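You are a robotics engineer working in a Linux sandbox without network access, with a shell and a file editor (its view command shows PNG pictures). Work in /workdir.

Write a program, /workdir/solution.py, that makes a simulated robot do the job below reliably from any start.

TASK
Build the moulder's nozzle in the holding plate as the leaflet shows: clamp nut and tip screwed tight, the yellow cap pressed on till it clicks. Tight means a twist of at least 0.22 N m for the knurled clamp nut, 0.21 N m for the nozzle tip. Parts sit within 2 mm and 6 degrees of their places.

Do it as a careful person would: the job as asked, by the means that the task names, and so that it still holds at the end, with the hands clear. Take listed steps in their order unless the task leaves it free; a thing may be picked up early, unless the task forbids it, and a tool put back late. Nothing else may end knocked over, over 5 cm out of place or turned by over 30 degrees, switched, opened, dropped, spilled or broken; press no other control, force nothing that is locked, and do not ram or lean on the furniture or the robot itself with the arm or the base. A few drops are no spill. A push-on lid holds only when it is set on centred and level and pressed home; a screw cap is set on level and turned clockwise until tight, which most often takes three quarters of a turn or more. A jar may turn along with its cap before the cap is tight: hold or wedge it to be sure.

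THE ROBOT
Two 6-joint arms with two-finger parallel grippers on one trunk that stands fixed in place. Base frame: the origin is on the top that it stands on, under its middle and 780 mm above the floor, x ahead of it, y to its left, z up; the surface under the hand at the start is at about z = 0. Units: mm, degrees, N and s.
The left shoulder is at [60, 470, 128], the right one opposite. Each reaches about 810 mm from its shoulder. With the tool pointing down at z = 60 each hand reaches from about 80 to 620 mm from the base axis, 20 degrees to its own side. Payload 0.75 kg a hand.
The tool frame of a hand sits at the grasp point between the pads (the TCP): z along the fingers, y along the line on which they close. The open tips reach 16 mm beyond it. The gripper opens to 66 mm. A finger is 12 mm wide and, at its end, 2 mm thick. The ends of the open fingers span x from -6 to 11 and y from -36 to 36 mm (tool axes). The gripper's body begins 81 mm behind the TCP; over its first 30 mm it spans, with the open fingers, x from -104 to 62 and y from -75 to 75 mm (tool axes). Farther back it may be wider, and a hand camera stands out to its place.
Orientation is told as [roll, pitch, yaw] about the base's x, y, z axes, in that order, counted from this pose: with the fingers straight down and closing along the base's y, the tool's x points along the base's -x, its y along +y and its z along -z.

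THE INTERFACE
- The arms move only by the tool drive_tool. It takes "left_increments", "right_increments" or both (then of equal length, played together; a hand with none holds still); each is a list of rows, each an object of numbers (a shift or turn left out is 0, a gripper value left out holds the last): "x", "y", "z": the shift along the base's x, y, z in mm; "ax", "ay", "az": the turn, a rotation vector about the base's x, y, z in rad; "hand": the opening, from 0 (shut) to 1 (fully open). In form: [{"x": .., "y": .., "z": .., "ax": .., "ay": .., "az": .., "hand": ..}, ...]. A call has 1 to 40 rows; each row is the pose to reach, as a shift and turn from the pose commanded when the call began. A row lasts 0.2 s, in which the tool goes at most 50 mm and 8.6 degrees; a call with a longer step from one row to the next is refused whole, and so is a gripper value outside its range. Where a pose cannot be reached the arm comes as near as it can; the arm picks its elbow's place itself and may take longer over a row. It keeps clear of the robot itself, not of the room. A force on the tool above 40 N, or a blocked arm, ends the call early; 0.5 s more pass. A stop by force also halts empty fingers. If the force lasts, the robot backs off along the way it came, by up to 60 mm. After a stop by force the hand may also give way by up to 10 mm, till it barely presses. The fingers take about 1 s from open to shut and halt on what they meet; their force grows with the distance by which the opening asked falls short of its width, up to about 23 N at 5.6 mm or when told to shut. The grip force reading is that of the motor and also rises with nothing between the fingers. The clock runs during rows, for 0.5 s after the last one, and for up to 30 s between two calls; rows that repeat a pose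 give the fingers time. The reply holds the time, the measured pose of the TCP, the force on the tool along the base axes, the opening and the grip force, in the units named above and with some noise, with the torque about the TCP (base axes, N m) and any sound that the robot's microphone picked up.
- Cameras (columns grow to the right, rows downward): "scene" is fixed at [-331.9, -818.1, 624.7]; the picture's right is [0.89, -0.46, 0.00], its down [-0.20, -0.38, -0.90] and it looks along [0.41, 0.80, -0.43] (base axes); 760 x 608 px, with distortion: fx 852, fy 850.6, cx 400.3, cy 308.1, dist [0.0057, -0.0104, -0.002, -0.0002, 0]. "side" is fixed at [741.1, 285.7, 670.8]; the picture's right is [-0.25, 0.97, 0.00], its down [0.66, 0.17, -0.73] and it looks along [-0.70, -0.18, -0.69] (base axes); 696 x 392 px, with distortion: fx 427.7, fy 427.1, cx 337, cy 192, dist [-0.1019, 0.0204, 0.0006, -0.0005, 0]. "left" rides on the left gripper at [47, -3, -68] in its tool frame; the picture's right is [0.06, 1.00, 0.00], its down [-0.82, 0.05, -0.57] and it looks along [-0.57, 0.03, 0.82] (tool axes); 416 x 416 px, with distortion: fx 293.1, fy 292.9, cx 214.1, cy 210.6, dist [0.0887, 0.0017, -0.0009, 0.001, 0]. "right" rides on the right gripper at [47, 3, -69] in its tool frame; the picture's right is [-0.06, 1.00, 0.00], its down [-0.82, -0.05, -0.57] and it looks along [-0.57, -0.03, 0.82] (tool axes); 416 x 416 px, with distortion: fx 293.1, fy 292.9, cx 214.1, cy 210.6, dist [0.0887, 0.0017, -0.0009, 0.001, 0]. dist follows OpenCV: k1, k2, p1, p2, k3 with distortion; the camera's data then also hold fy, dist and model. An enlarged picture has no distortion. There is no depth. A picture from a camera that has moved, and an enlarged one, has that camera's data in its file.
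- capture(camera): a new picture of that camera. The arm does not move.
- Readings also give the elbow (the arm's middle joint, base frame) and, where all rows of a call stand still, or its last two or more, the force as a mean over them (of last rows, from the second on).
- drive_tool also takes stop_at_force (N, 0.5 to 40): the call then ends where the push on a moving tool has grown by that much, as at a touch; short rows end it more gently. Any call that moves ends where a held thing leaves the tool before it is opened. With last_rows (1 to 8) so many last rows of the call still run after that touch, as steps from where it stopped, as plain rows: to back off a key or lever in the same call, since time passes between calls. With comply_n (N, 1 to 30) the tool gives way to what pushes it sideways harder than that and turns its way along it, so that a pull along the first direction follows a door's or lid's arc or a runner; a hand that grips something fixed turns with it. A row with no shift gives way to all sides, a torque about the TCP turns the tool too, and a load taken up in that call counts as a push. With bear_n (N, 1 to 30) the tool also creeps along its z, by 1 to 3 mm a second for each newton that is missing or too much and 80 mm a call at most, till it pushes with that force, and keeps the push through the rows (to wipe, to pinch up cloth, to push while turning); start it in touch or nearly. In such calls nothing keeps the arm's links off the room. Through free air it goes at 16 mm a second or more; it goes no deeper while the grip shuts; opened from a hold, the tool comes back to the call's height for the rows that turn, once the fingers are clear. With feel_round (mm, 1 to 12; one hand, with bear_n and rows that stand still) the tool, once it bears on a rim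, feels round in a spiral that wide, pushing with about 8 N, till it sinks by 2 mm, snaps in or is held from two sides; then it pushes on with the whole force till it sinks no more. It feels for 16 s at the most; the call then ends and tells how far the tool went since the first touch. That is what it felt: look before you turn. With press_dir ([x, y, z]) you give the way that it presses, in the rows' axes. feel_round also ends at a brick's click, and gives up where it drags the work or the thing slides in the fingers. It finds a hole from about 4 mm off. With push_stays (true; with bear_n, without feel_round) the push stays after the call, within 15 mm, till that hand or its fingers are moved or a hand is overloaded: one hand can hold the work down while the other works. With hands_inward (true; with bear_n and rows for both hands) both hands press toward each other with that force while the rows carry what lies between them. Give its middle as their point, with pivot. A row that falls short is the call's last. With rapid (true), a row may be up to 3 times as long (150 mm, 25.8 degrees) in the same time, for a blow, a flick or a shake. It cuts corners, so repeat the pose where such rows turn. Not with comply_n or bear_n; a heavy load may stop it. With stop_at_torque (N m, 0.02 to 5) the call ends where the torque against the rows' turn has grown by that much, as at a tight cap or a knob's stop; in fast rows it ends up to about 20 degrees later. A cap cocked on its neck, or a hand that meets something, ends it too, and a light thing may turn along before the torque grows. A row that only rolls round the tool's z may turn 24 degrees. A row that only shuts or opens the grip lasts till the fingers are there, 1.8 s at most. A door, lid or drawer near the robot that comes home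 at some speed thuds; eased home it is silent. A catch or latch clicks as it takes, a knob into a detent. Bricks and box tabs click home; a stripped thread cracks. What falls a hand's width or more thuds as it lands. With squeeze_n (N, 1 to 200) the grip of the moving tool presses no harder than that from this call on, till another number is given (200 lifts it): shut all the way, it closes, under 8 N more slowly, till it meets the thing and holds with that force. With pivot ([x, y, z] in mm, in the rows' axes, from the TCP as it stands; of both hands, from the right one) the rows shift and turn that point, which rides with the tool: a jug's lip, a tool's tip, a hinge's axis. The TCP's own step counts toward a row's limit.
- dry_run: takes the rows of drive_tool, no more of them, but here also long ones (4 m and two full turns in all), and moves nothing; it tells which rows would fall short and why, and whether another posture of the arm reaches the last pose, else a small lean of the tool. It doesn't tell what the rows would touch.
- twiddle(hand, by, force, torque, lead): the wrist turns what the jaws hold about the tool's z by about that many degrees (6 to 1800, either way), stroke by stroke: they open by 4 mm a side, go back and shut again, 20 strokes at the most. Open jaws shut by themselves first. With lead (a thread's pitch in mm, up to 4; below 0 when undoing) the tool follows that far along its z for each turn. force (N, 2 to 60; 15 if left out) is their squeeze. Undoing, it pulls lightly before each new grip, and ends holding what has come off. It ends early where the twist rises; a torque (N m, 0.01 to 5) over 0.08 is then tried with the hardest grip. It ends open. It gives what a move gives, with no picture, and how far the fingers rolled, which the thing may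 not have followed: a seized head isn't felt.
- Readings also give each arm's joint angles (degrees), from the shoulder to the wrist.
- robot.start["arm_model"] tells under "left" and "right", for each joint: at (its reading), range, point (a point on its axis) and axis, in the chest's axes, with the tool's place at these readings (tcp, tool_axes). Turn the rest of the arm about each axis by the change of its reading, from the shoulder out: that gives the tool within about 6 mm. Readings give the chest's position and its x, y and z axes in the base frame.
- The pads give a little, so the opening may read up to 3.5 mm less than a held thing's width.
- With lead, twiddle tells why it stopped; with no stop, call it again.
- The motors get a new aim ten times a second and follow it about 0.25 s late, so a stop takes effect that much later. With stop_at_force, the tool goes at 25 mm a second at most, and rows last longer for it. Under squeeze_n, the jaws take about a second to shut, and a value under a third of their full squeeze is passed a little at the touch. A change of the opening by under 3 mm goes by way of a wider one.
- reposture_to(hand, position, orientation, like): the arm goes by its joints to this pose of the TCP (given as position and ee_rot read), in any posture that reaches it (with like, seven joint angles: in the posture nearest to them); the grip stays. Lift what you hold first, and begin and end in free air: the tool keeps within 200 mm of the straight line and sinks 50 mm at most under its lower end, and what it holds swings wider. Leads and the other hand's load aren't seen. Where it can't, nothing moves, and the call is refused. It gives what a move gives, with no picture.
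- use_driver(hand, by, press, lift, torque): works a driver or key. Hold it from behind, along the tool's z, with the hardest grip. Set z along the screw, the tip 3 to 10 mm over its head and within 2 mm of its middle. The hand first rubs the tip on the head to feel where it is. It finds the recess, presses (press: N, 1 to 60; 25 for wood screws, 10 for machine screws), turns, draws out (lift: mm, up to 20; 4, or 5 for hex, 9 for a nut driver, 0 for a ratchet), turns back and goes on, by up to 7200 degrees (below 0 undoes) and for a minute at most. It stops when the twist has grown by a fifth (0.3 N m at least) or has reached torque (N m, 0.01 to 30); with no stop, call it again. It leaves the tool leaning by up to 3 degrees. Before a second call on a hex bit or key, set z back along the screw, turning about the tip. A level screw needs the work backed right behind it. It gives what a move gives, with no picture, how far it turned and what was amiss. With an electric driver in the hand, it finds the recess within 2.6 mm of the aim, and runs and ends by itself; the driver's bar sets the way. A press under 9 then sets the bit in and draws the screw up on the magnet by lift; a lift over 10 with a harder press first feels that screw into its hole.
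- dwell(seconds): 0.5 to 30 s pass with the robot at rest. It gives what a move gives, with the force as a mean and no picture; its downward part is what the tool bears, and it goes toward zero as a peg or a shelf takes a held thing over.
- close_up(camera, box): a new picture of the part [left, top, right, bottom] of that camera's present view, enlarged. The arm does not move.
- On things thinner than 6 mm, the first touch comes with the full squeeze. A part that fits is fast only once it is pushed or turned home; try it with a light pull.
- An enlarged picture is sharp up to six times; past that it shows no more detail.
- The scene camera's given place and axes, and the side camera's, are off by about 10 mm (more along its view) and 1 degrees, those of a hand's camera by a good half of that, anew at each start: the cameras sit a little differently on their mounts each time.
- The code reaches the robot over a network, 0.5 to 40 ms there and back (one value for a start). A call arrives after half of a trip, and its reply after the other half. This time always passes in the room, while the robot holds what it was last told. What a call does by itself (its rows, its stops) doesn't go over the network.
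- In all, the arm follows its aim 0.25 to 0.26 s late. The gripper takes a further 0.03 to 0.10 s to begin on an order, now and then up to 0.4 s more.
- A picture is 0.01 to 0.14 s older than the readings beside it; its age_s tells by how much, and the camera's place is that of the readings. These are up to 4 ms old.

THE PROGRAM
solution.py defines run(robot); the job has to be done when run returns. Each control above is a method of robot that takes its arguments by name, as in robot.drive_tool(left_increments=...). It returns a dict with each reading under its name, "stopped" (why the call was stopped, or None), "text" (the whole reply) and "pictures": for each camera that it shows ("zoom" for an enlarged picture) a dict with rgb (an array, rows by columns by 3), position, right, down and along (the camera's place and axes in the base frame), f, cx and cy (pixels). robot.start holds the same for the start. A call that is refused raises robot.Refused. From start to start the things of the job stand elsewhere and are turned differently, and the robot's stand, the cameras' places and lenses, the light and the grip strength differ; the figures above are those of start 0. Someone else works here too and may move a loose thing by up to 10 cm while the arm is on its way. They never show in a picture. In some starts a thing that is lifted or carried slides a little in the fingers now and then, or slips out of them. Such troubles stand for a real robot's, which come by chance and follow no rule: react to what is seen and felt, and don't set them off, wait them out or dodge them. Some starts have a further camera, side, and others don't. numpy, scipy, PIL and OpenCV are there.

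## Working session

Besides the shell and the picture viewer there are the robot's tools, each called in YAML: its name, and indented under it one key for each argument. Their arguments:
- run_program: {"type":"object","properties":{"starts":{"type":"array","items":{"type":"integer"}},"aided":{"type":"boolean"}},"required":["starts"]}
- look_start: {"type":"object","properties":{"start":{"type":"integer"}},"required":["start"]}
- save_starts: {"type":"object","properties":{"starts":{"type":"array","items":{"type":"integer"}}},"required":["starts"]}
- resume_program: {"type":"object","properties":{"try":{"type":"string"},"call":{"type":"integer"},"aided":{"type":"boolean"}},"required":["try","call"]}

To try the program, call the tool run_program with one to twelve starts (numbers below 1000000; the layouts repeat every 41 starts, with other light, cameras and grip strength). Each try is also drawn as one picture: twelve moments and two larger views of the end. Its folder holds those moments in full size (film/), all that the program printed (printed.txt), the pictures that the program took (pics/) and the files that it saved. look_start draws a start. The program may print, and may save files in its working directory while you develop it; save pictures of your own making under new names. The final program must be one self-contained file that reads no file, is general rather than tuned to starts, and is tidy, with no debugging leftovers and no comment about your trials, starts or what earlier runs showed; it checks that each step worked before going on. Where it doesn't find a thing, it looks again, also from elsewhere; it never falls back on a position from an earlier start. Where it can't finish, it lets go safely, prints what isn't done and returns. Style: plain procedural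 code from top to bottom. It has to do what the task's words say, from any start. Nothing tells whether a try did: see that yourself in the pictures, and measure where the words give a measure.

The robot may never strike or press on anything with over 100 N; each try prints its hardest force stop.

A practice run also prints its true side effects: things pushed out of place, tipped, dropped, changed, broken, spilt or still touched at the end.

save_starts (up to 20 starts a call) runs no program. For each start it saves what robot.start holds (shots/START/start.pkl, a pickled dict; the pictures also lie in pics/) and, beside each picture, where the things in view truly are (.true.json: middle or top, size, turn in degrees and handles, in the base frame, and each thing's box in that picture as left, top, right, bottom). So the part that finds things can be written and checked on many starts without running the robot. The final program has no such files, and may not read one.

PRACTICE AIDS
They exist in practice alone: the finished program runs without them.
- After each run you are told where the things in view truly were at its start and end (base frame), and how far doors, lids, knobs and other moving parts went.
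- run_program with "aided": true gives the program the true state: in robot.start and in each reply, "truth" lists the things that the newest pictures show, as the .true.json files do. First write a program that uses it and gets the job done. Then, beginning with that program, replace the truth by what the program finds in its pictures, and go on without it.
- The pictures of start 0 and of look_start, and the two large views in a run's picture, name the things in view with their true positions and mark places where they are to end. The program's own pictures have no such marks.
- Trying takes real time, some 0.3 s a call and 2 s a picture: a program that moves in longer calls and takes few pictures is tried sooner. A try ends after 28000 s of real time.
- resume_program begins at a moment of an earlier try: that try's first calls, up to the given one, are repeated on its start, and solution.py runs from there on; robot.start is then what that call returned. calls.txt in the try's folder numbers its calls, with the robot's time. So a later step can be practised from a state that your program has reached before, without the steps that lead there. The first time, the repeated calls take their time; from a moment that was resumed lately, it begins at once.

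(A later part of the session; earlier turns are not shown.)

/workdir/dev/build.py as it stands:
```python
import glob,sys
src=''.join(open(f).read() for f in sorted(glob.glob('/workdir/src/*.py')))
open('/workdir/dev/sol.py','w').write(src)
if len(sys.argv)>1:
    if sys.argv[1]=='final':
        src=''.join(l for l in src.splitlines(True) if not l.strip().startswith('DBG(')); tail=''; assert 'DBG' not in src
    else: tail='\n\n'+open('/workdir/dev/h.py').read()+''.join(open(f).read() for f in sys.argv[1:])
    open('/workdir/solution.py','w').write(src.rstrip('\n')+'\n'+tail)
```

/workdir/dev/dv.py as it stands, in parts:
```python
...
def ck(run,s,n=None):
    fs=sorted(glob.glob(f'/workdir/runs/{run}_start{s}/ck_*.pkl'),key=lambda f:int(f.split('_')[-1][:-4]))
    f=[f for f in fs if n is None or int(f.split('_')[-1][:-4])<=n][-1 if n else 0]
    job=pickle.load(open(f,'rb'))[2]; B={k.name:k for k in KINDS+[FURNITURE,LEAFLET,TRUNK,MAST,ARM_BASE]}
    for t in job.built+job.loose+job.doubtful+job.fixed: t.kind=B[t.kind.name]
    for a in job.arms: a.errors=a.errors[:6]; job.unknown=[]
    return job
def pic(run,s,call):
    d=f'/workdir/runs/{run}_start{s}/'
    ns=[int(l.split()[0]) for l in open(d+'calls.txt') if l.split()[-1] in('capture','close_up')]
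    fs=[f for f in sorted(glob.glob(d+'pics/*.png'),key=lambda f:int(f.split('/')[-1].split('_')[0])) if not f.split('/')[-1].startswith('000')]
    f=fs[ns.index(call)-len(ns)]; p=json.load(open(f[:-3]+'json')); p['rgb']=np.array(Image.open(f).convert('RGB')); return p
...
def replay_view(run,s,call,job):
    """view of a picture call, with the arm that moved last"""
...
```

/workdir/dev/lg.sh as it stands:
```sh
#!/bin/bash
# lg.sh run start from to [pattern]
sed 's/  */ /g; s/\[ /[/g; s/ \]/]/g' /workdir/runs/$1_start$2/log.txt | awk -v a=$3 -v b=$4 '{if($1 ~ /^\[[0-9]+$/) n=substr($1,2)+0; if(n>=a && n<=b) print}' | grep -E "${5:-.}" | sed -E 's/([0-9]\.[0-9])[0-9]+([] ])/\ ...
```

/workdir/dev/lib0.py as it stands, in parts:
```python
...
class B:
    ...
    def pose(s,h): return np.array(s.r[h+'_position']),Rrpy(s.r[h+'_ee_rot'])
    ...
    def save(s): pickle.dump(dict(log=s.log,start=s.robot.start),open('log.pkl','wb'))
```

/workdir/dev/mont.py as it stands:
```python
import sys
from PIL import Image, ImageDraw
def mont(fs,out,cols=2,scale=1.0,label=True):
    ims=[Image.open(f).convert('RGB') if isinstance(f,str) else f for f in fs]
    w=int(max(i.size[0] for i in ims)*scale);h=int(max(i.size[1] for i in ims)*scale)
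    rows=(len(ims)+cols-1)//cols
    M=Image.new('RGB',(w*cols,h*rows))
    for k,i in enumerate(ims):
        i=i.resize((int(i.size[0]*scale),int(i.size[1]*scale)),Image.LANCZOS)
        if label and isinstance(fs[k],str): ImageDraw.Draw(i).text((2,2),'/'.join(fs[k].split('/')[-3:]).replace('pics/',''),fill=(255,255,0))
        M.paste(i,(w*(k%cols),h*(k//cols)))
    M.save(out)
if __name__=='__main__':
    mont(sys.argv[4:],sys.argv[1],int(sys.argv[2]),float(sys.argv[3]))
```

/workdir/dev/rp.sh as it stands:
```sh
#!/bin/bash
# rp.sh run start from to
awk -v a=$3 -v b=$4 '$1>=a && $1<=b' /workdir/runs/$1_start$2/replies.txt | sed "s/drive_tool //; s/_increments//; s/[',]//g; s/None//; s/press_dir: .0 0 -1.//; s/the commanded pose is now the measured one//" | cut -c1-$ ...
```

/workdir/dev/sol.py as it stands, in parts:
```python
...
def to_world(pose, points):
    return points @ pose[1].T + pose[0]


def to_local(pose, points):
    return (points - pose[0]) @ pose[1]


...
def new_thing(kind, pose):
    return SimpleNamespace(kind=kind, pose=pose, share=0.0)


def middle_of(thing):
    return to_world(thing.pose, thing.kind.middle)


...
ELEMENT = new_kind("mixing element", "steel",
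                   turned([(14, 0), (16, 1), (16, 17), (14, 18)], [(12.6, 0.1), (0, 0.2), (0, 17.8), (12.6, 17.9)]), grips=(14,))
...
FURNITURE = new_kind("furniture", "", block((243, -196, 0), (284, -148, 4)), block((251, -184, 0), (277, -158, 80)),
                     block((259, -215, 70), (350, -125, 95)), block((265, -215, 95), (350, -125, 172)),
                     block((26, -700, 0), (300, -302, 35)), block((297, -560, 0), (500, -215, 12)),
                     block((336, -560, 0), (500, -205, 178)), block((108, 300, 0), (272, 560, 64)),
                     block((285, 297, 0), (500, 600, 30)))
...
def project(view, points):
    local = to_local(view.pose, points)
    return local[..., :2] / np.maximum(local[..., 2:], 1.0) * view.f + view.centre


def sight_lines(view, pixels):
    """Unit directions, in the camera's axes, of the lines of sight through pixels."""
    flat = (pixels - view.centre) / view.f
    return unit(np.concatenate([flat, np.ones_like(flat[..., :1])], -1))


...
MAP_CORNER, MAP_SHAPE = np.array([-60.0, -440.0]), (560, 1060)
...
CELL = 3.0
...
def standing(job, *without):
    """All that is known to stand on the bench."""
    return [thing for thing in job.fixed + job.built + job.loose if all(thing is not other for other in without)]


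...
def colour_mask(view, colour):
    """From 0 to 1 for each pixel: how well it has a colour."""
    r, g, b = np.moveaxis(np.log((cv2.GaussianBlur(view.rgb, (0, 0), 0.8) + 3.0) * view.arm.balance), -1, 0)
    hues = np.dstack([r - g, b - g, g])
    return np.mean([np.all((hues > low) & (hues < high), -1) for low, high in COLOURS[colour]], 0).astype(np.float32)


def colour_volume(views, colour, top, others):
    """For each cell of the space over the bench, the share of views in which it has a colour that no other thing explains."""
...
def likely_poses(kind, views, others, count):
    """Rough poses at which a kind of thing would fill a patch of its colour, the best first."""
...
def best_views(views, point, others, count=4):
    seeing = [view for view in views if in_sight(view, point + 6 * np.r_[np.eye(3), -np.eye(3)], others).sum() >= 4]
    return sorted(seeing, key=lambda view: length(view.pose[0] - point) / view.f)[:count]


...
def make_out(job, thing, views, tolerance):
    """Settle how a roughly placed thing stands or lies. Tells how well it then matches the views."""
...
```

```bash
cd /workdir; for s in 60 74; do echo == $s; dev/lg.sh 030 $s 0 2000 'SETBACK|seat|depth|DROP|drop|WANT|caught|STEP|step' 130 | grep -n -i -E 'element|SETBACK|seat|depth|drop|caught' | head -48; done; cat dev/t_inj2.py; cat dev/dv.py
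```

```text
== 60
2:[58 114s] depth 10.47 0.0 
3:[63 126s] seat 0.50 [-0.1 -0.12 1.0] -1.46
6:[95 177s] depth 5.86 0.0 
7:[101 188s] seat 0.55 [1.02 0.3 1.1] 0.0
8:[102 189s] WANT mixing element [160.31 7.38 0.] 0.0 0.43
9:[111 203s] INJECT drop [163.8 4.59 75.58]
10:[113 206s] SETBACK it slipped out of the fingers
11:[126 238s] WANT mixing element [106.76 45.94 0.] 0.0 0.73
12:[142 265s] depth 7.34 0.0 
13:[148 275s] seat 0.38 [-0.34 0.3 -0.1] 0.0
14:[149 276s] WANT mixing element [177.35 -38.57 0.] 0.0 0.4
15:[165 303s] depth 7.08 0.0 
16:[170 313s] seat 0.42 [0.23 0.3 -0.6] -0.0
17:[171 314s] WANT mixing element [82.68 83.1 0.] 0.0 0.38
18:[179 332s] INJECT drop [270.21 13.73 236.]
19:[181 335s] SETBACK it slipped out of the fingers
20:[184 341s] seat 0.27 [-0.18 -0.1 0.8] -0.0
21:[191 357s] WANT mixing element [418.81 -218.93 8.4] 88.3 0.51
22:[198 373s] SETBACK the fingers didn't get hold of it
23:[203 386s] WANT mixing element [401.47 -219.42 8.6] 90.3 0.53
24:[222 421s] depth 7.53 0.0 
25:[227 426s] seat 0.35 [0.58 -0.2 1.3] -0.0
27:[243 457s] depth 90.48 0.0 
28:[248 468s] seat 0.60 [-0.16 -0.1 0.7] -0.0
30:[262 492s] depth 92.87 0.0 
31:[267 502s] seat 0.60 [-0.37 -0.3 -0.0] 2.57
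33:[284 535s] depth 80.21 0.0 
34:[289 545s] seat 0.58 [-0.14 0.6 0.5] 0.64
36:[306 587s] depth 60.77 0.0 
37:[311 597s] seat 0.48 [0.56 0.3 -0.5] 1.15
39:[327 628s] depth 51.56 0.0 
40:[332 639s] seat 0.56 [-0.27 -0.6 -1.1] 2.94
42:[348 673s] depth 24.37 -0.2 
43:[354 682s] seat 0.55 [0.07 0.0 -0.2] -0.0
44:[408 818s] seat 0.51 [0.91 1.0 2.3] 0.0
46:[431 867s] depth 18.92 -0.1 
47:[436 878s] seat 0.51 [-0.39 -0.6 -0.2] 0.0
49:[457 920s] depth 3.38 0.0 
50:[462 933s] seat 0.50 [0.53 0.7 0.8] 0.68
51:[515 1066s] seat 0.55 [0.51 0.4 1.3] 47.11
53:[532 1095s] depth 10.34 0.0 
54:[539 1111s] seat 0.64 [0.05 0.2 -0.8] 0.0
== 74
2:[62 124s] depth 6.93 0.0 
3:[73 138s] depth 11.27 0.0 
4:[78 151s] seat 0.44 [-1.45 0.6 1.5] -2.6
6:[95 177s] depth 7.23 0.0 
7:[100 185s] seat 0.50 [-1.38 -0.4 0.9] 0.0
8:[101 186s] WANT mixing element [99.7 -147.04 0.] 0.0 0.38
9:[113 210s] INJECT drop [244.51 1.72 236.6]
10:[115 213s] SETBACK it slipped out of the fingers
11:[118 220s] seat 0.15 [-0.02 0.4 -0.4] -0.0
12:[120 221s] seat 0.18 [-0.37 -0.0 0.1] -0.0
13:[122 223s] seat 0.20 [-0.42 0.4 2.0] 0.0
14:[127 232s] WANT mixing element [101.71 -19.14 0.] 0.0 0.7
15:[143 261s] depth 8.57 0.0 
16:[149 270s] seat 0.35 [0.07 1.0 -0.3] 0.0
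17:[155 287s] WANT mixing element [267.23 -219.17 8.] 0.0 0.73
18:[172 318s] depth 8.85 0.0 
19:[177 328s] seat 0.26 [-0.26 0.1 0.6] 0.0
20:[182 342s] WANT mixing element [292.39 -67.43 0.] 0.0 0.72
21:[198 366s] depth 8.32 0.0 
22:[203 374s] seat 0.29 [0.59 0.2 0.2] -0.0
24:[221 409s] depth 90.55 0.0 
25:[226 417s] seat 0.59 [0.26 -0.0 -0.8] 0.0
27:[240 440s] depth 98.21 0.0 
28:[245 450s] seat 0.63 [0.52 -0.8 -1.4] 0.75
30:[261 479s] depth 81.06 0.0 
31:[266 488s] seat 0.49 [-0.48 0.3 0.5] -0.49
33:[299 554s] depth 58.68 0.0 
34:[304 562s] seat 0.56 [1.96 -1.4 -1.7] 0.76
36:[322 591s] depth 49.56 0.0 
37:[327 600s] seat 0.58 [1.01 -1.7 -1.2] -0.93
39:[345 630s] depth 25.0 0.0 
40:[351 638s] seat 0.50 [-0.8 0.61 0.9] -0.0
41:[400 755s] seat 0.51 [-0.44 0.7 0.5] 0.0
43:[421 800s] depth 18.93 0.0 
44:[426 808s] seat 0.60 [0.16 -0.5 -0.5] -0.0
46:[436 826s] INJECT drop [232. -31.28 238.01]
47:[438 829s] SETBACK it slipped out of the fingers
49:[549 1095s] depth 0.93 0.0 thud
50:[557 1104s] depth 4.22 0.0 thud
51:[563 1115s] seat 0.46 [-1.32 1.3 2.5] 38.68
52:[614 1239s] seat 0.53 [-0.01 0.0 -0.0] 23.85
54:[632 1270s] depth 8.13 0.0 
55:[639 1284s] seat 0.65 [-0.36 0.7 -1.2] 0.0
import os as _os
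_start = int(_os.getcwd().split('start')[-1])
_rng = np.random.default_rng(_start)
UNTIL = 99
_drops = set(_rng.choice(15, 2, replace=False).tolist())
_state = {'armed': False, 'ends': _start % 2 == 0}
_follow, _build, _possible = follow, build, possible_grips
def follow(job, ways, touching=False):
    arm, way = ways[0]
    if _state['armed'] and arm.holds and len(way) > 9:
        _state['armed'] = False
        _follow(job, [(arm, way[:max(1, int(_rng.uniform(0.1, 0.95) * len(way)))])])
        log('INJECT drop', tool_pose(arm)[0])
        set_fingers(job, arm, arm.opening + 10)
        set_fingers(job, arm, 0)
    return _follow(job, ways, touching)
def possible_grips(job, thing):
    grips = _possible(job, thing)
    ends = [g for g in grips if by_its_ends(g.load) and g.room > 1]
    if _state['ends'] and ends:
        _state['ends'] = False
        log('INJECT ends')
        return ends
    return grips
def build(job, step):
    _state['armed'] = len(job.built) - (len(job.built) > 0) in _drops
    _build(job, step)
import sys,pickle,time; sys.path.insert(0,'/workdir/dev')
from sol import *
import sol, truth
from mont import mont
from PIL import Image
np.set_printoptions(precision=2,suppress=True,linewidth=170)
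BYNAME={k.name:k for k in KINDS}
def draw(view,things,text='',others=(),gain=1.0,sc=1):
    im=np.clip(255*(view.rgb/255.)**(1/gain),0,255).astype(np.uint8)
    im=cv2.resize(im,None,fx=sc,fy=sc,interpolation=cv2.INTER_CUBIC)
    for kind,pose in things:
        p,_=seen_edges(view,kind,pose,others)
        for u in (project(view,to_world(pose,p))+.5)*sc-.5: cv2.circle(im,tuple(int(x) for x in (u*16).round()),14,(255,0,0),-1,cv2.LINE_AA,4)
    cv2.putText(im,text,(3,13),0,.45,(255,255,0),1)
    return Image.fromarray(im)
def true_pose(t):
    k=BYNAME[t['name']]; R=turn(Z*t['yaw']*DEG); c=np.array(t['centre'],float)
    return c-R@np.array([0,{'heater band':4,'sensor ring':5}.get(k.name,0),k.height/2]),R

def load(s):
    arms,views,st=pickle.load(open(f'/workdir/runs/010_start{s}/cal.pkl','rb'))
    for v in views: v.free=past_fingers(v,.6)
    for a in arms: a.errors=a.errors[:6]
    job=SimpleNamespace(arms=arms,built=[],loose=[]); find_bench(job,views); return job,views
ST=(0,2,3,4,6,14,15,16,18,19,30,36)
def nearest_true(s,th):
    T=[t for t in truth.things(s%41) if t['name'] in BYNAME]
    t=min(T,key=lambda t:length(np.array(t['centre'])-middle_of(th))); return t,length(np.array(t['centre'])-middle_of(th))

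def crop(v,th,text,others=(),size=230):
    im=np.array(draw(v,[(th.kind,th.pose)],'',others,1.4,4)); c=(project(v,middle_of(th))+.5)*4; h=max(90,4*1.25*th.kind.size*v.f/length(v.pose[0]-middle_of(th)))
    im=cv2.resize(cv2.getRectSubPix(im,(int(2*h),)*2,tuple(c)),(size,size),interpolation=cv2.INTER_AREA); cv2.putText(im,text,(3,13),0,.42,(255,255,0),1); return Image.fromarray(im)

import glob,json,re,ast
def ck(run,s,n=None):
    fs=sorted(glob.glob(f'/workdir/runs/{run}_start{s}/ck_*.pkl'),key=lambda f:int(f.split('_')[-1][:-4]))
    f=[f for f in fs if n is None or int(f.split('_')[-1][:-4])<=n][-1 if n else 0]
    job=pickle.load(open(f,'rb'))[2]; B={k.name:k for k in KINDS+[FURNITURE,LEAFLET,TRUNK,MAST,ARM_BASE]}
    for t in job.built+job.loose+job.doubtful+job.fixed: t.kind=B[t.kind.name]
    for a in job.arms: a.errors=a.errors[:6]; job.unknown=[]
    return job
def pic(run,s,call):
    d=f'/workdir/runs/{run}_start{s}/'
    ns=[int(l.split()[0]) for l in open(d+'calls.txt') if l.split()[-1] in('capture','close_up')]
    fs=[f for f in sorted(glob.glob(d+'pics/*.png'),key=lambda f:int(f.split('/')[-1].split('_')[0])) if not f.split('/')[-1].startswith('000')]
    f=fs[ns.index(call)-len(ns)]; p=json.load(open(f[:-3]+'json')); p['rgb']=np.array(Image.open(f).convert('RGB')); return p
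sol.DBG=lambda *a,**k: print(*[x for x in a if not hasattr(x,'rgb') and not isinstance(x,list)]) if VERB[0] else None
VERB=[1]
def replay_view(run,s,call,job):
    """view of a picture call, with the arm that moved last"""
    last=None
    for l in open(f'/workdir/runs/{run}_start{s}/replies.txt'):
        if int(l.split()[0])>call: break
        if '_increments' in l: last=l
    arm=job.arms['right_inc' in last]; v=ast.literal_eval(re.search(r'\(\[.*?\)',last)[0])
    arm.q=arm_joints(arm,(np.array(v[0]),Rotation.from_euler('xyz',v[1],degrees=True).as_matrix()@DOWN)); arm.opening=v[4]
    return new_view(arm,pic(run,s,call))
def entries(run,s,pat):
    cur=None
    for l in open(f'/workdir/runs/{run}_start{s}/log.txt'):
        if 'CHECKPOINT' in l: cur=l.split('CHECKPOINT')[1].strip()
        if l[0]=='[' and re.search(pat,l): yield int(l[1:].split()[0]),cur,l
```

```bash
cd /workdir; dev/lg.sh 030 88 60 2000 'SETBACK|seat|drop|WANT|caught|inspect|Stop|NO VIEW' 130 | head -40; echo; dev/lg.sh 030 70 0 2000 'SETBACK|drop|WANT|caught|inspect|Stop|NO VIEW' 130 | tail -52 | head -16; echo;  dev/lg.sh 030 75 0 2000 '.' 150 | sed -n '1,40p'
```

```text
[64 131s] seat 0.45 [-0.31 0.1 1.4] -1.54
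[65 133s] WANT melt filter [194.4 199.27 8.] 0.0 0.48
[68 138s] SETBACK it isn't where it was seen
[81 172s] inspect melt filter 0.64 [250.01 242.8 16.3] 0.32
[81 172s] WANT melt filter [250.01 242.88 8.] 0.0 0.64
[101 206s] seat 0.60 [0.02 -0.8 0.9] 0.0
[102 207s] WANT mixing element [347.02 -143.84 8.] 0.0 0.42
[124 248s] seat 0.36 [0.11 0.3 0.0] 0.0
[125 249s] WANT mixing element [137.03 221.56 0.] 0.0 0.37
[133 262s] INJECT drop [278.67 156.22 232.8]
[135 265s] SETBACK it slipped out of the fingers
[144 279s] NO VIEW [422.74 -40.04 8.4] 0
[146 294s] inspect mixing element 0.7 [423.63 -40.03 8.5] 90.34
[146 294s] WANT mixing element [414.65 -40.48 8.6] 90.3 0.7
[165 325s] seat 0.40 [0.07 -0.3 0.2] 0.0
[166 326s] NO VIEW [412.42 -82.84 9.6] 0
[168 332s] inspect mixing element 0.63 [413.48 -82.7 8.0] 90.73
[168 332s] WANT mixing element [404.48 -82.75 8.1] 90.7 0.63
[179 360s] SETBACK the fingers didn't get hold of it
[184 372s] inspect mixing element 0.5 [414.05 -81.6 7.54] 90.41
[184 372s] WANT mixing element [405.05 -81.75 7.6] 90.4 0.5
[205 416s] seat 0.41 [-0.47 0.1 -0.] -0.0
[211 440s] inspect mixing element -0.1 [188.85 213.47 0.3] 5.43
[249 514s] NO VIEW [79.95 409.5 10.] 0
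[261 563s] NO VIEW [418.14 414.32 10.] 0
[291 642s] inspect mixing element 0.04 [187.46 220.0 -1.3] 93.44
[295 651s] inspect mixing element -0.0 [187.5 272.53 0.49] 89.51
[307 677s] NO VIEW [377.82 420.86 10.] 0
[331 726s] NO VIEW [67.83 421.85 10.] 0
[354 796s] NO VIEW [273.02 -217.43 10.] 0
[405 922s] NO VIEW [70.65 402.08 10.] 0
[405 922s] NO VIEW [383.53 -219.61 10.] 0
[427 987s] NO VIEW [243.53 -219.16 10.] 0

[453 967s] WANT sensor ring [294.47 145.07 8.] 0.0 0.33
[464 1002s] INJECT drop [305.75 30.34 213.0]
[466 1004s] SETBACK it slipped out of the fingers
[480 1052s] caught 0.10 [0.33 -0.0 63.6] 13.66
[480 1052s] NO VIEW [392.43 -316.19 10.] 0
[503 1105s] NO VIEW [252.43 -316.14 10.] 0
[520 1159s] inspect sensor ring 0.53 [118.97 295.3 4.1] 0.23
[520 1159s] WANT sensor ring [118.97 295.3 0.] 0.0 0.53
[539 1190s] inspect sensor ring 0.53 [111.36 122.1 4.3] 0.35
[539 1190s] WANT sensor ring [111.36 122.15 0.] 0.0 0.53
[572 1254s] inspect heater band 0.5 [361. 188.48 26.79] 90.74
[572 1254s] WANT heater band [351.37 185.79 26.9] 90.7 0.5
[572 1254s] SETBACK no hand can get at it
[576 1266s] inspect heater band 0.5 [360.9 188.08 26.8] 90.85
[576 1266s] WANT heater band [351.29 185.34 26.9] 90.8 0.5
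[576 1266s] SETBACK no hand can get at it

[30 24s] calibrated 375 0.31
[39 53s] 
 insulating ring 0.39 [410. -111. 25.] 101 
 melt filter 0.42 [410. -216. 8.] 89 
 mixing element 0.46 [100. -298. 17.] 14 
 mixing element 0.43 [144. -333. 13.] 11 16
[40 84s] CHECKPOINT nozzle body
[42 87s] nozzle r [0.7] [-0.2 -0.67 -0.5] -0.5
[42 87s] WANT nozzle body [67.62 127.82 0.] 0.0 0.31
[42 87s] grip left lean 0.0 0.0 room 9.0 0.32 0.02
[46 102s] pick 0.72 [-0.44 -0.9 0.5]
[48 107s] grip miss [-0.35 0.14 -0.0]
[51 110s] load 0.73 k0 [0.17 -0.4 -0.2] [0.3 0.0 1.7] 26.2
[53 113s] load 0.73 k0 [0.17 -0.0 -0.0] [0.0 0.0 -0.9] 26.2
[54 113s] nozzle l [0.7] [0.51 0.28 0.] -0.49
[57 118s] settled [-0.18 -0.25 6.7] 0.1
[58 120s] down 12.0 [0.43 -0.8 -10.45] 0.55
[59 122s] depth 10.34 0.0 
[64 129s] nozzle l [0.8] [-1.54 -0.95 -0.8] -1.3
[64 129s] seat 0.48 [0.44 0.7 1.2] -3.2
[65 130s] CHECKPOINT melt filter
[70 148s] inspect melt filter 0.62 [409.79 -216.4 8.2] 89.38
[70 148s] WANT melt filter [417.76 -215.76 8.1] 89.3 0.62
[70 148s] grip right lean 54.0 -0.81 room 4.69 4.1 0.4
[73 157s] pick 0.02 [0.56 0.4 -0.0]
[73 157s] SETBACK it isn't where it was seen
[89 211s] inspect melt filter 0.49 [469.27 -240.9 8.0] 90.0
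[89 211s] WANT melt filter [472.08 -248.45 8.0] 90.0 0.49
[89 211s] SETBACK no hand can get at it
[94 230s] inspect melt filter 0.51 [469.85 -240.4 8.9] 90.28
[94 230s] WANT melt filter [472.49 -247.97 8.9] 90.2 0.51
[94 230s] SETBACK no hand can get at it
[98 246s] inspect melt filter 0.45 [468.69 -240.5 8.5] 89.89
[98 246s] WANT melt filter [465.99 -233.05 8.5] 89.8 0.45
[98 246s] SETBACK no hand can get at it
[102 258s] inspect melt filter 0.4 [469.4 -241.3 8.53] 89.52
[102 258s] WANT melt filter [466.69 -233.77 8.4] 89.5 0.4
[102 258s] SETBACK no hand can get at it
[106 273s] inspect melt filter 0.42 [468.89 -241.0 8.4] 89.92
[106 273s] WANT melt filter [466.14 -233.58 8.4] 89.9 0.42
```

```bash
cd /workdir; ls runs/030_start75/fits | head -30 | tr '\n' ' '; ls runs/030_start75 runs/030_start75/film | tr '\n' ' '; cd dev; cat > v1.py <<'E'
from dv import *
ims=[]
for r,s,cs in (('030','75',(73,87,89)),('030','70',(570,572))):
    ns=[int(l.split()[0]) for l in open(f'/workdir/runs/{r}_start{s}/calls.txt') if l.split()[-1] in('capture','close_up')]
    if s=='75': cs=cs+tuple(n for n in ns if 73<n<86)[:3]
    for c in cs:
        c=min(ns,key=lambda n:abs(n-c)); Image.fromarray(pic(r,s,c)['rgb']).resize((400,400)).save(f'/tmp/m{len(ims)}.png'); ims.append(f'/tmp/m{len(ims)}.png')
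print(' '.join(ims))
E
python3 mont.py a.png 4 1 $(python3 v1.py)
```

```text
0042_000.jpg 0046_001.jpg 0051_002.jpg 0053_003.jpg 0054_004.jpg 0064_005.jpg 0064_006.jpg 0073_007.jpg runs/030_start75: calls.txt ck_40.pkl ck_65.pkl film film.png fits log.txt pics printed.txt replies.txt solution.py  runs/030_start75/film: 00_0s.png 01_19s.png 02_48s.png 03_90s.png 04_113s.png 05_135s.png 06_171s.png 07_203s.png 08_258s.png 09_317s.png 10_375s.png 11_423s.png 
```

View /workdir/dev/a.png

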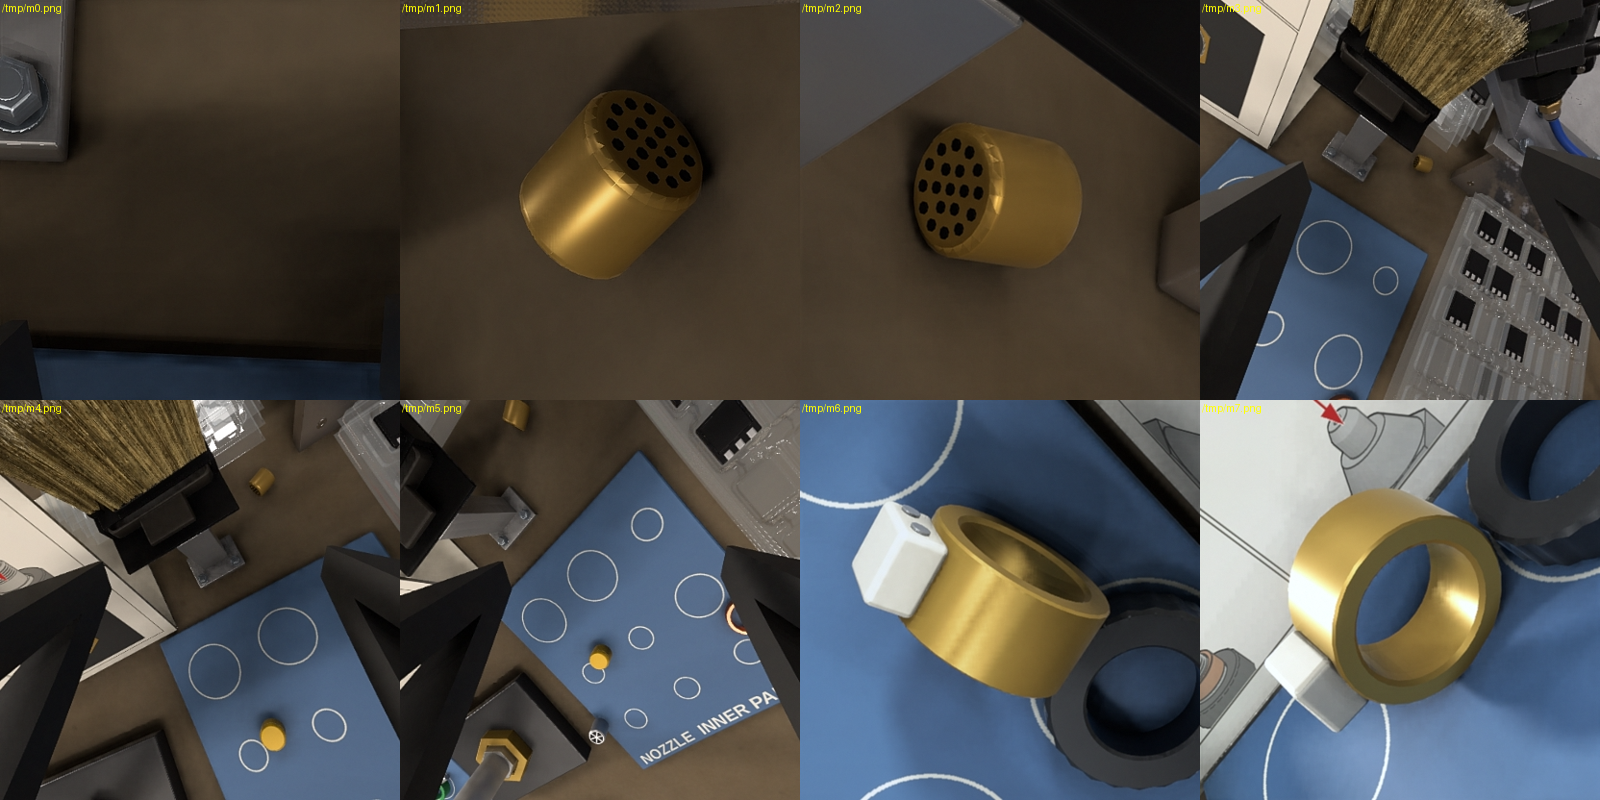

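```bash
cd /workdir/dev; python3 build.py >/dev/null; cat > v2.py <<'E'
from dv import *
job=ck('030','75',70)
print(job.mats.pose[0], to_local(job.mats.pose,np.array([469.3,-240.9,8])))
ims=[]
ns=[int(l.split()[0]) for l in open(f'/workdir/runs/030_start75/calls.txt') if l.split()[-1] in('capture',)]
for c in [n for n in ns if 73<n<86]:
    v=replay_view('030','75',c,job)
    im=cv2.resize(np.clip(255*(v.rgb/255.)**(1/1.6),0,255).astype(np.uint8),None,fx=1.7,fy=1.7)
    for k,p in enumerate(FURNITURE.pieces[:7]):
        P=to_world(job.mats.pose,p.edges[:,:3]); P=P[to_local(v.pose,P)[:,2]>20]
        for u in project(v,P)*1.7: cv2.circle(im,tuple(int(x) for x in u),1,[(255,0,0),(0,255,0),(0,255,255),(255,0,255),(255,255,0),(255,128,0),(255,255,255)][k],-1)
    Image.fromarray(im).save(f'/tmp/m{len(ims)}.png'); ims.append(f'/tmp/m{len(ims)}.png')
mont_args=ims
import os; os.system('python3 mont.py a.png 2 1 '+' '.join(ims))
E
python3 v2.py
```

```text
[173.58  -0.8    0.  ] [ 297.74 -237.58    8.  ]
```

View /workdir/dev/a.png

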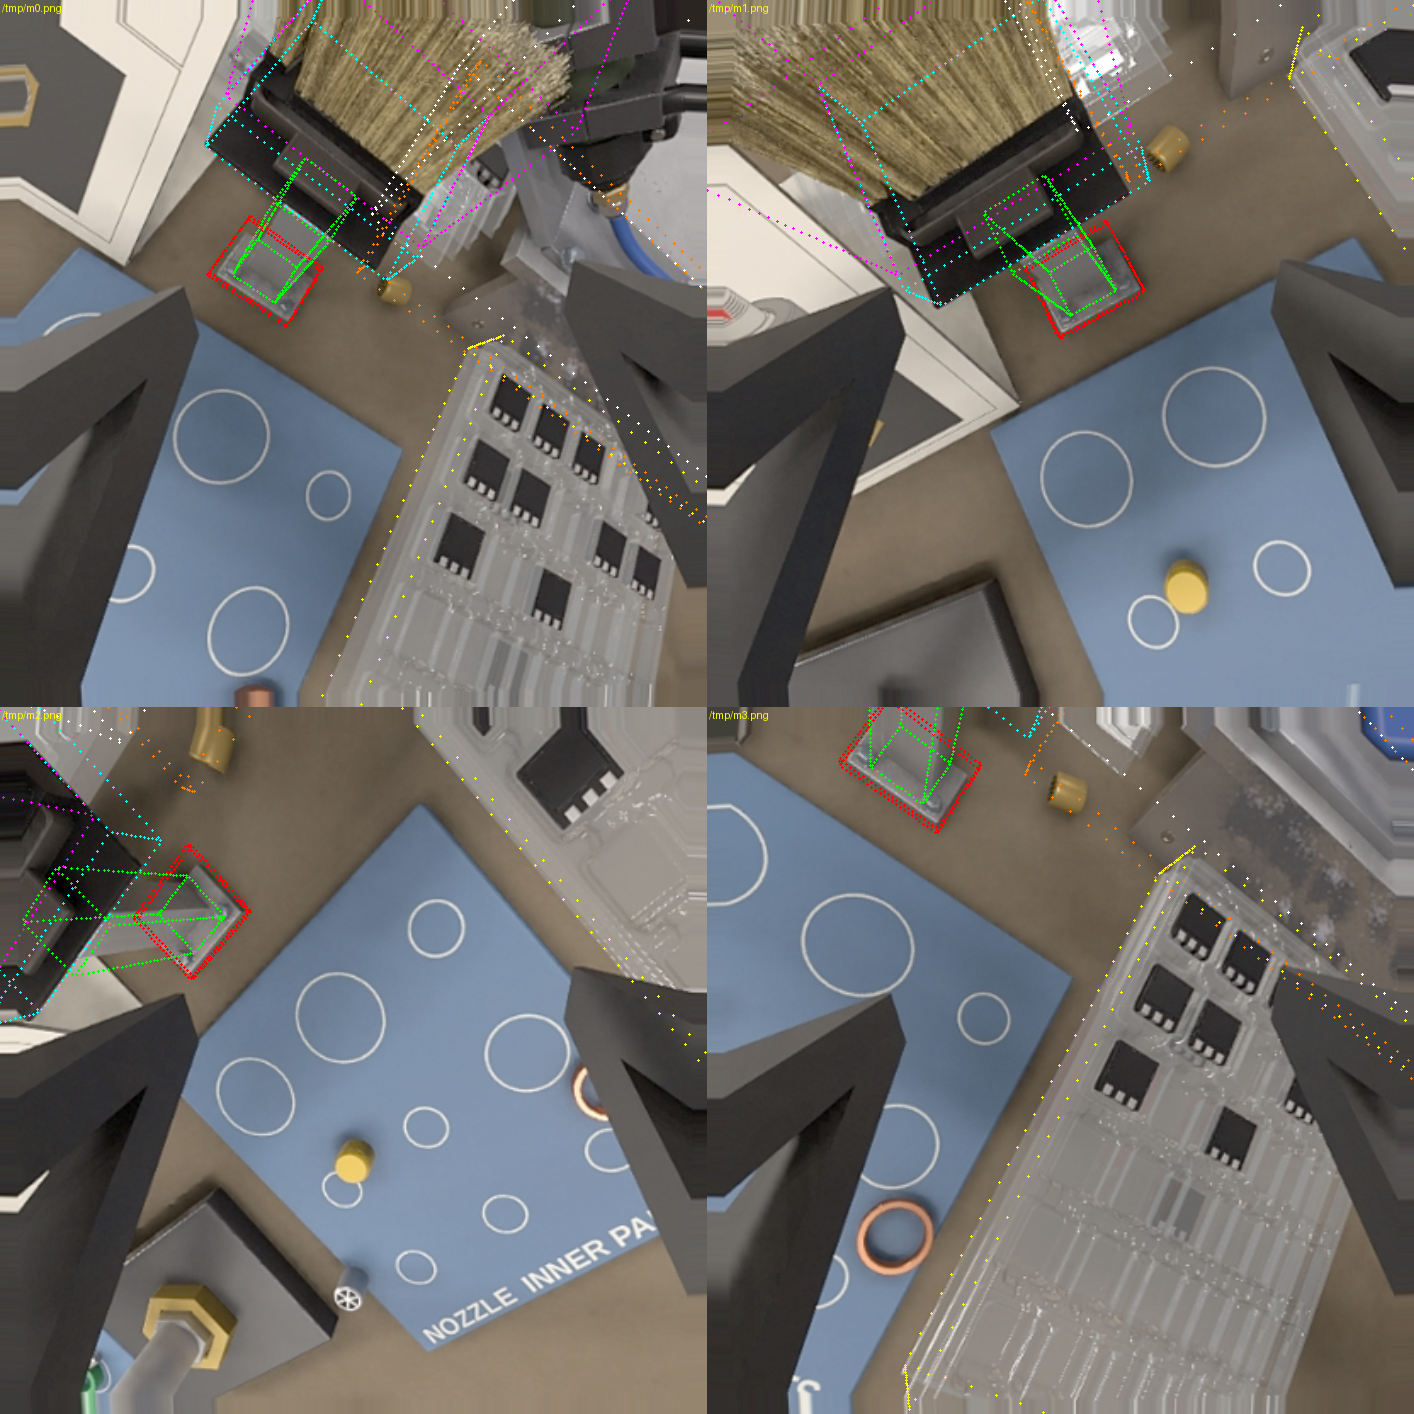

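```bash
cd /workdir/dev; cat > v3.py <<'E'
from dv import *
job=ck('030','75',70)
ns=[int(l.split()[0]) for l in open(f'/workdir/runs/030_start75/calls.txt') if l.split()[-1] in('capture',)]
vs=[replay_view('030','75',c,job) for c in ns if 73<c<86]
def on(i,u,z=0):
    v=vs[i]; u=(np.array(u,float)-[707*(i%2),707*(i//2)])/1.7
    d=v.pose[1]@sight_lines(v,u); p=v.pose[0]+d*(z-v.pose[0][2])/d[2]; return to_local(job.mats.pose,p)
print('plate corner',on(3,(1128,833),4),on(1,(1222,98),4),on(0,(443,315),4),'edge',on(3,(1205,750),4),on(1,(1222,5),4))
print('tray corner',on(3,(1150,778)),on(1,(1160,82)),on(0,(445,262)),'edge',on(3,(1080,720)),on(1,(1110,108)))
print('post',on(0,(503,258),10))
E
python3 v3.py; cat p3.py; cat p2.py; cd ..; dev/lg.sh 030 88 166 184 . 160; dev/rp.sh 030 88 172 179 200
```

```text
plate corner [ 305.39 -274.88    4.  ] [ 308.14 -271.7     4.  ] [ 306.85 -275.1     4.  ] edge [ 381.51 -291.07    4.  ] [ 350.86 -294.66    4.  ]
tray corner [ 345.42 -271.56    0.  ] [ 335.94 -252.53    0.  ] [ 343.74 -262.48    0.  ] edge [ 344.55 -223.8    -0.  ] [ 338.73 -225.04    0.  ]
post [ 368.44 -295.16   10.  ]
from p1 import *
import p1; p1.SG=1
VERB[0]=0
rng=np.random.default_rng(2)
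for kind in (CAP,ELEMENT):
  o=[]
  for s in (3,11,24,8,27,5,1,10):
    world(s)
    for st in STEPS:
        c=[t for t in job.loose if t.kind is st.kind]
        if c: job.loose=[t for t in job.loose if t is not c[0]]
        if st.kind is kind: break
        job.built.append(new_thing(st.kind,seat_pose(job,st.seat)))
    r=kind.radius; k=rng.integers(4); u=rng.uniform(-45,45)
    m,a=[((u,-55-r,r),X),((70+r,u,r),Y),((-70-r,u,r),Y),((-26.3-r,u/6,20+r),Y)][k]
    A=swing(Z,a); th=new_thing(kind,chain(job.built[0].pose,(np.array(m)-A@kind.middle,A)))
    job.wanted=th; job.loose.append(th); g=choose_grip(job,th,st)
    o.append(f'{k}:NONE' if not g else f'{k}:{g.arm.side[0]}{int(by_its_ends(g.load))*"E"},r{g.room:.0f}>{tilt(g.way.pose)/DEG if hasattr(g.way,"hand") else -1:.0f}')
  print(kind.name,*o,flush=True)
from p1 import *
import p1; p1.SG=1
VERB[0]=0
rng=np.random.default_rng(int(sys.argv[1]))
def rest(kind,spot,tl,yaw,spin):
    A=turn(Z*yaw)@turn(Y*tl*DEG)@turn(Z*spin*DEG); p=spot-A@kind.middle
    return p+Z*(spot[2]-lowest(kind,(p,A))),A
CASES=[(TIP,119.5,0),(TIP,90,0),(TIP,180,0),(CAP,180,0),(CAP,90,0),(FILTER,90,0),(ELEMENT,90,0),(BAND,90,60),(NUT,90,0),(SEAL,90,0),(BODY,91,0),(BAND,180,0)]
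for kind,tl,spin in [CASES[int(i)] for i in sys.argv[2:]]:
  o=[]; t0=time.time()
  for s in (3,11,24,8,27,5):
    world(s)
    for st in STEPS:
        c=[t for t in job.loose if t.kind is st.kind]
        if c: job.loose=[t for t in job.loose if t is not c[0]]
        if st.kind is kind: break
        job.built.append(new_thing(st.kind,seat_pose(job,st.seat)))
    while 1:
        u=rng.uniform(); spot=(u*job.nozzle[0]+(1-u)*(c[0].pose[0] if c else job.nozzle[0]))+rng.normal(0,35,3); spot[2]=ground(job,spot)
        if depth_in(PLATE.pieces,to_local(job.built[0].pose,spot*[1,1,0]+10*Z))>8: spot[2]=20
        th=new_thing(kind,rest(kind,spot,tl,rng.uniform(0,7),spin))
        if gaps(standing(job)+[job.mats],to_world(th.pose,kind.edges[:,:3])).min()>-.2: break
    w=''
    for k in range(5):
        job.wanted=th; job.loose.append(th); g=choose_grip(job,th,st); job.loose.pop()
        if not g: w+=f'NONE{middle_of(th).round()}'; break
        w+=f'{g.arm.side[0]}{180-tilt(g.load.pose)/DEG:.0f}'
        if hasattr(g.way,'spin'): break
        p=g.way.pose; t=tilt(p)/DEG; w+=f'>{t:.0f},'; m=to_world(p,kind.middle); m[2]=ground(job,m)
        th=new_thing(kind,rest(kind,m,0 if t<45 else 90,heading(p[1][:,2]),0))
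    o.append(w)
  print(kind.name,tl,*o,f'{time.time()-t0:.0f}s',flush=True)
[166 326s] CHECKPOINT mixing element
[166 326s] NO VIEW [412.42 -82.84 9.6] 0
[168 332s] inspect mixing element 0.63 [413.48 -82.7 8.0] 90.73
[168 332s] WANT mixing element [404.48 -82.75 8.1] 90.7 0.63
[168 332s] grip right lean 45.0 -0.71 room 8.54 2.3 0.3
[172 348s] pick 0.65 [-0.63 0.8 -1.3]
[177 357s] grip miss [4.7 -2.47 -2.42]
[177 357s] opening 33.9
[179 360s] SETBACK the fingers didn't get hold of it
[184 372s] inspect mixing element 0.5 [414.05 -81.6 7.54] 90.41
[184 372s] WANT mixing element [405.05 -81.75 7.6] 90.4 0.5
[184 372s] grip right lean 54.0 -0.81 room 7.7 4.33 0.43
173 350.3 {right: 8} ([396.8 -85.8 21.1] [-3.4 44.3 173.8] [-4.8 -6.2 5.7] [-0.15 -0.12 -0.06] 33.6)  []
174 352.0 {right: 6} ([397.3 -85.7 20.8] [-3.4 44.3 173.8] [-7.8 -8.6 12.7] [-0.13 -0.01 -0.21] 33.4)  []
175 353.7 {right: 6} ([396.9 -86.3 20.8] [-3.6 44.6 173.9] [-6.3 -6.2 16.6] [-0.21 -0.01 -0.29] 33.4)  []
176 355.5 {right: 6} ([397.0 -86.0 20.8] [-3.7 44.9 174.1] [-8.7 -8.3 21.5] [-0.4 -0.05 -0.23] 34.0)  []
177 357.2 {right: 6} ([397.4 -84.7 20.8] [-3.7 45.1 174.3] [-8.2 -11.5 22.4] [-0.23 -0.07 0.06] 33.9)  []
178 358.1 {right: 2} ([397.6 -84.6 20.8] [-3.7 45.1 174.3] [-2.1 -0.5 6.1] [-0.12 -0.03 0.03] 34.3)  []
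179 359.5 {right: 4} ([369.3 -91.6 33.8] [-1.7 43.2 174.6] [4.5 7.1 -4.5] [0.14 0.0 0.21] 33.7)  []
```

```bash
cd /workdir/dev; cat > v4.py <<'E'
from dv import *
import os
job=ck('030','88',211)
ns=[int(l.split()[0]) for l in open(f'/workdir/runs/030_start88/calls.txt') if l.split()[-1] in('capture',)]
print([n for n in ns if 135<n<300])
vs=[replay_view('030','88',c,job) for c in ns if 135<c<143]
P=np.array([268,164,29.]); print(job.built[0].pose[0],to_local(job.built[0].pose,P))
ims=[]
for v in vs:
    c=tuple(project(v,P))
    for im in v.rgb,np.uint8(255*colour_mask(v,'steel')):
        Image.fromarray(cv2.resize(cv2.getRectSubPix(im,(160,160),c),(320,320))).convert('RGB').save(f'/tmp/m{len(ims)}.png'); ims.append(f'/tmp/m{len(ims)}.png')
os.system('python3 mont.py a.png 4 1 '+' '.join(ims))
for V in vs,[replay_view('030','88',c,job) for c in ns if 222<c<262]:
    vol=colour_volume(V,'steel',54,standing(job)); i=((P-np.r_[MAP_CORNER,0])/CELL+.5).astype(int)
    print(len(V),vol[i[0]-6:i[0]+7,i[1],i[2]])
    print([middle_of(t).round() for t in likely_poses(ELEMENT,V,standing(job),8)])
    t=new_thing(ELEMENT,(P-9*Z+[2,2,0],np.eye(3))); print(make_out(job,t,best_views(V,P,standing(job)),.5),middle_of(t))
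E
python3 v4.py
```

```text
[138, 140, 142, 144, 214, 216, 218, 220, 223, 225, 227, 229, 231, 233, 235, 238, 240, 242, 244, 247, 249, 252, 254, 256, 259, 261, 263, 265, 267, 269, 271, 274, 276, 278, 280, 283, 285, 287, 298]
[287.27  99.49  -1.01] [-64.83 -18.17  30.01]
3 [0.29 0.29 0.29 0.29 0.29 0.29 0.29 0.32 0.34 0.35 0.36 0.35 0.35]
[array([191., 230.,   9.]), array([191., 268.,  10.]), array([188., -13.,  10.]), array([191., 247.,  12.]), array([191., 298.,  11.]), array([243., 302.,  19.]), array([225., 271.,  16.]), array([246., 261.,  10.])]
0.416999293698205 [277.73 160.51  33.01]
18 [0.45 0.33 0.45 0.37 0.36 0.34 0.34 0.37 0.43 0.41 0.44 0.4  0.4 ]
[array([188., -86.,   8.]), array([ 188., -109.,    9.]), array([191., 270.,  11.]), array([190., 233.,   8.]), array([189., 301.,   9.]), array([60., -0., 18.]), array([458., -11.,  16.]), array([433., -17.,  19.])]
0.37770880228225656 [276.71 161.89  29.64]
```

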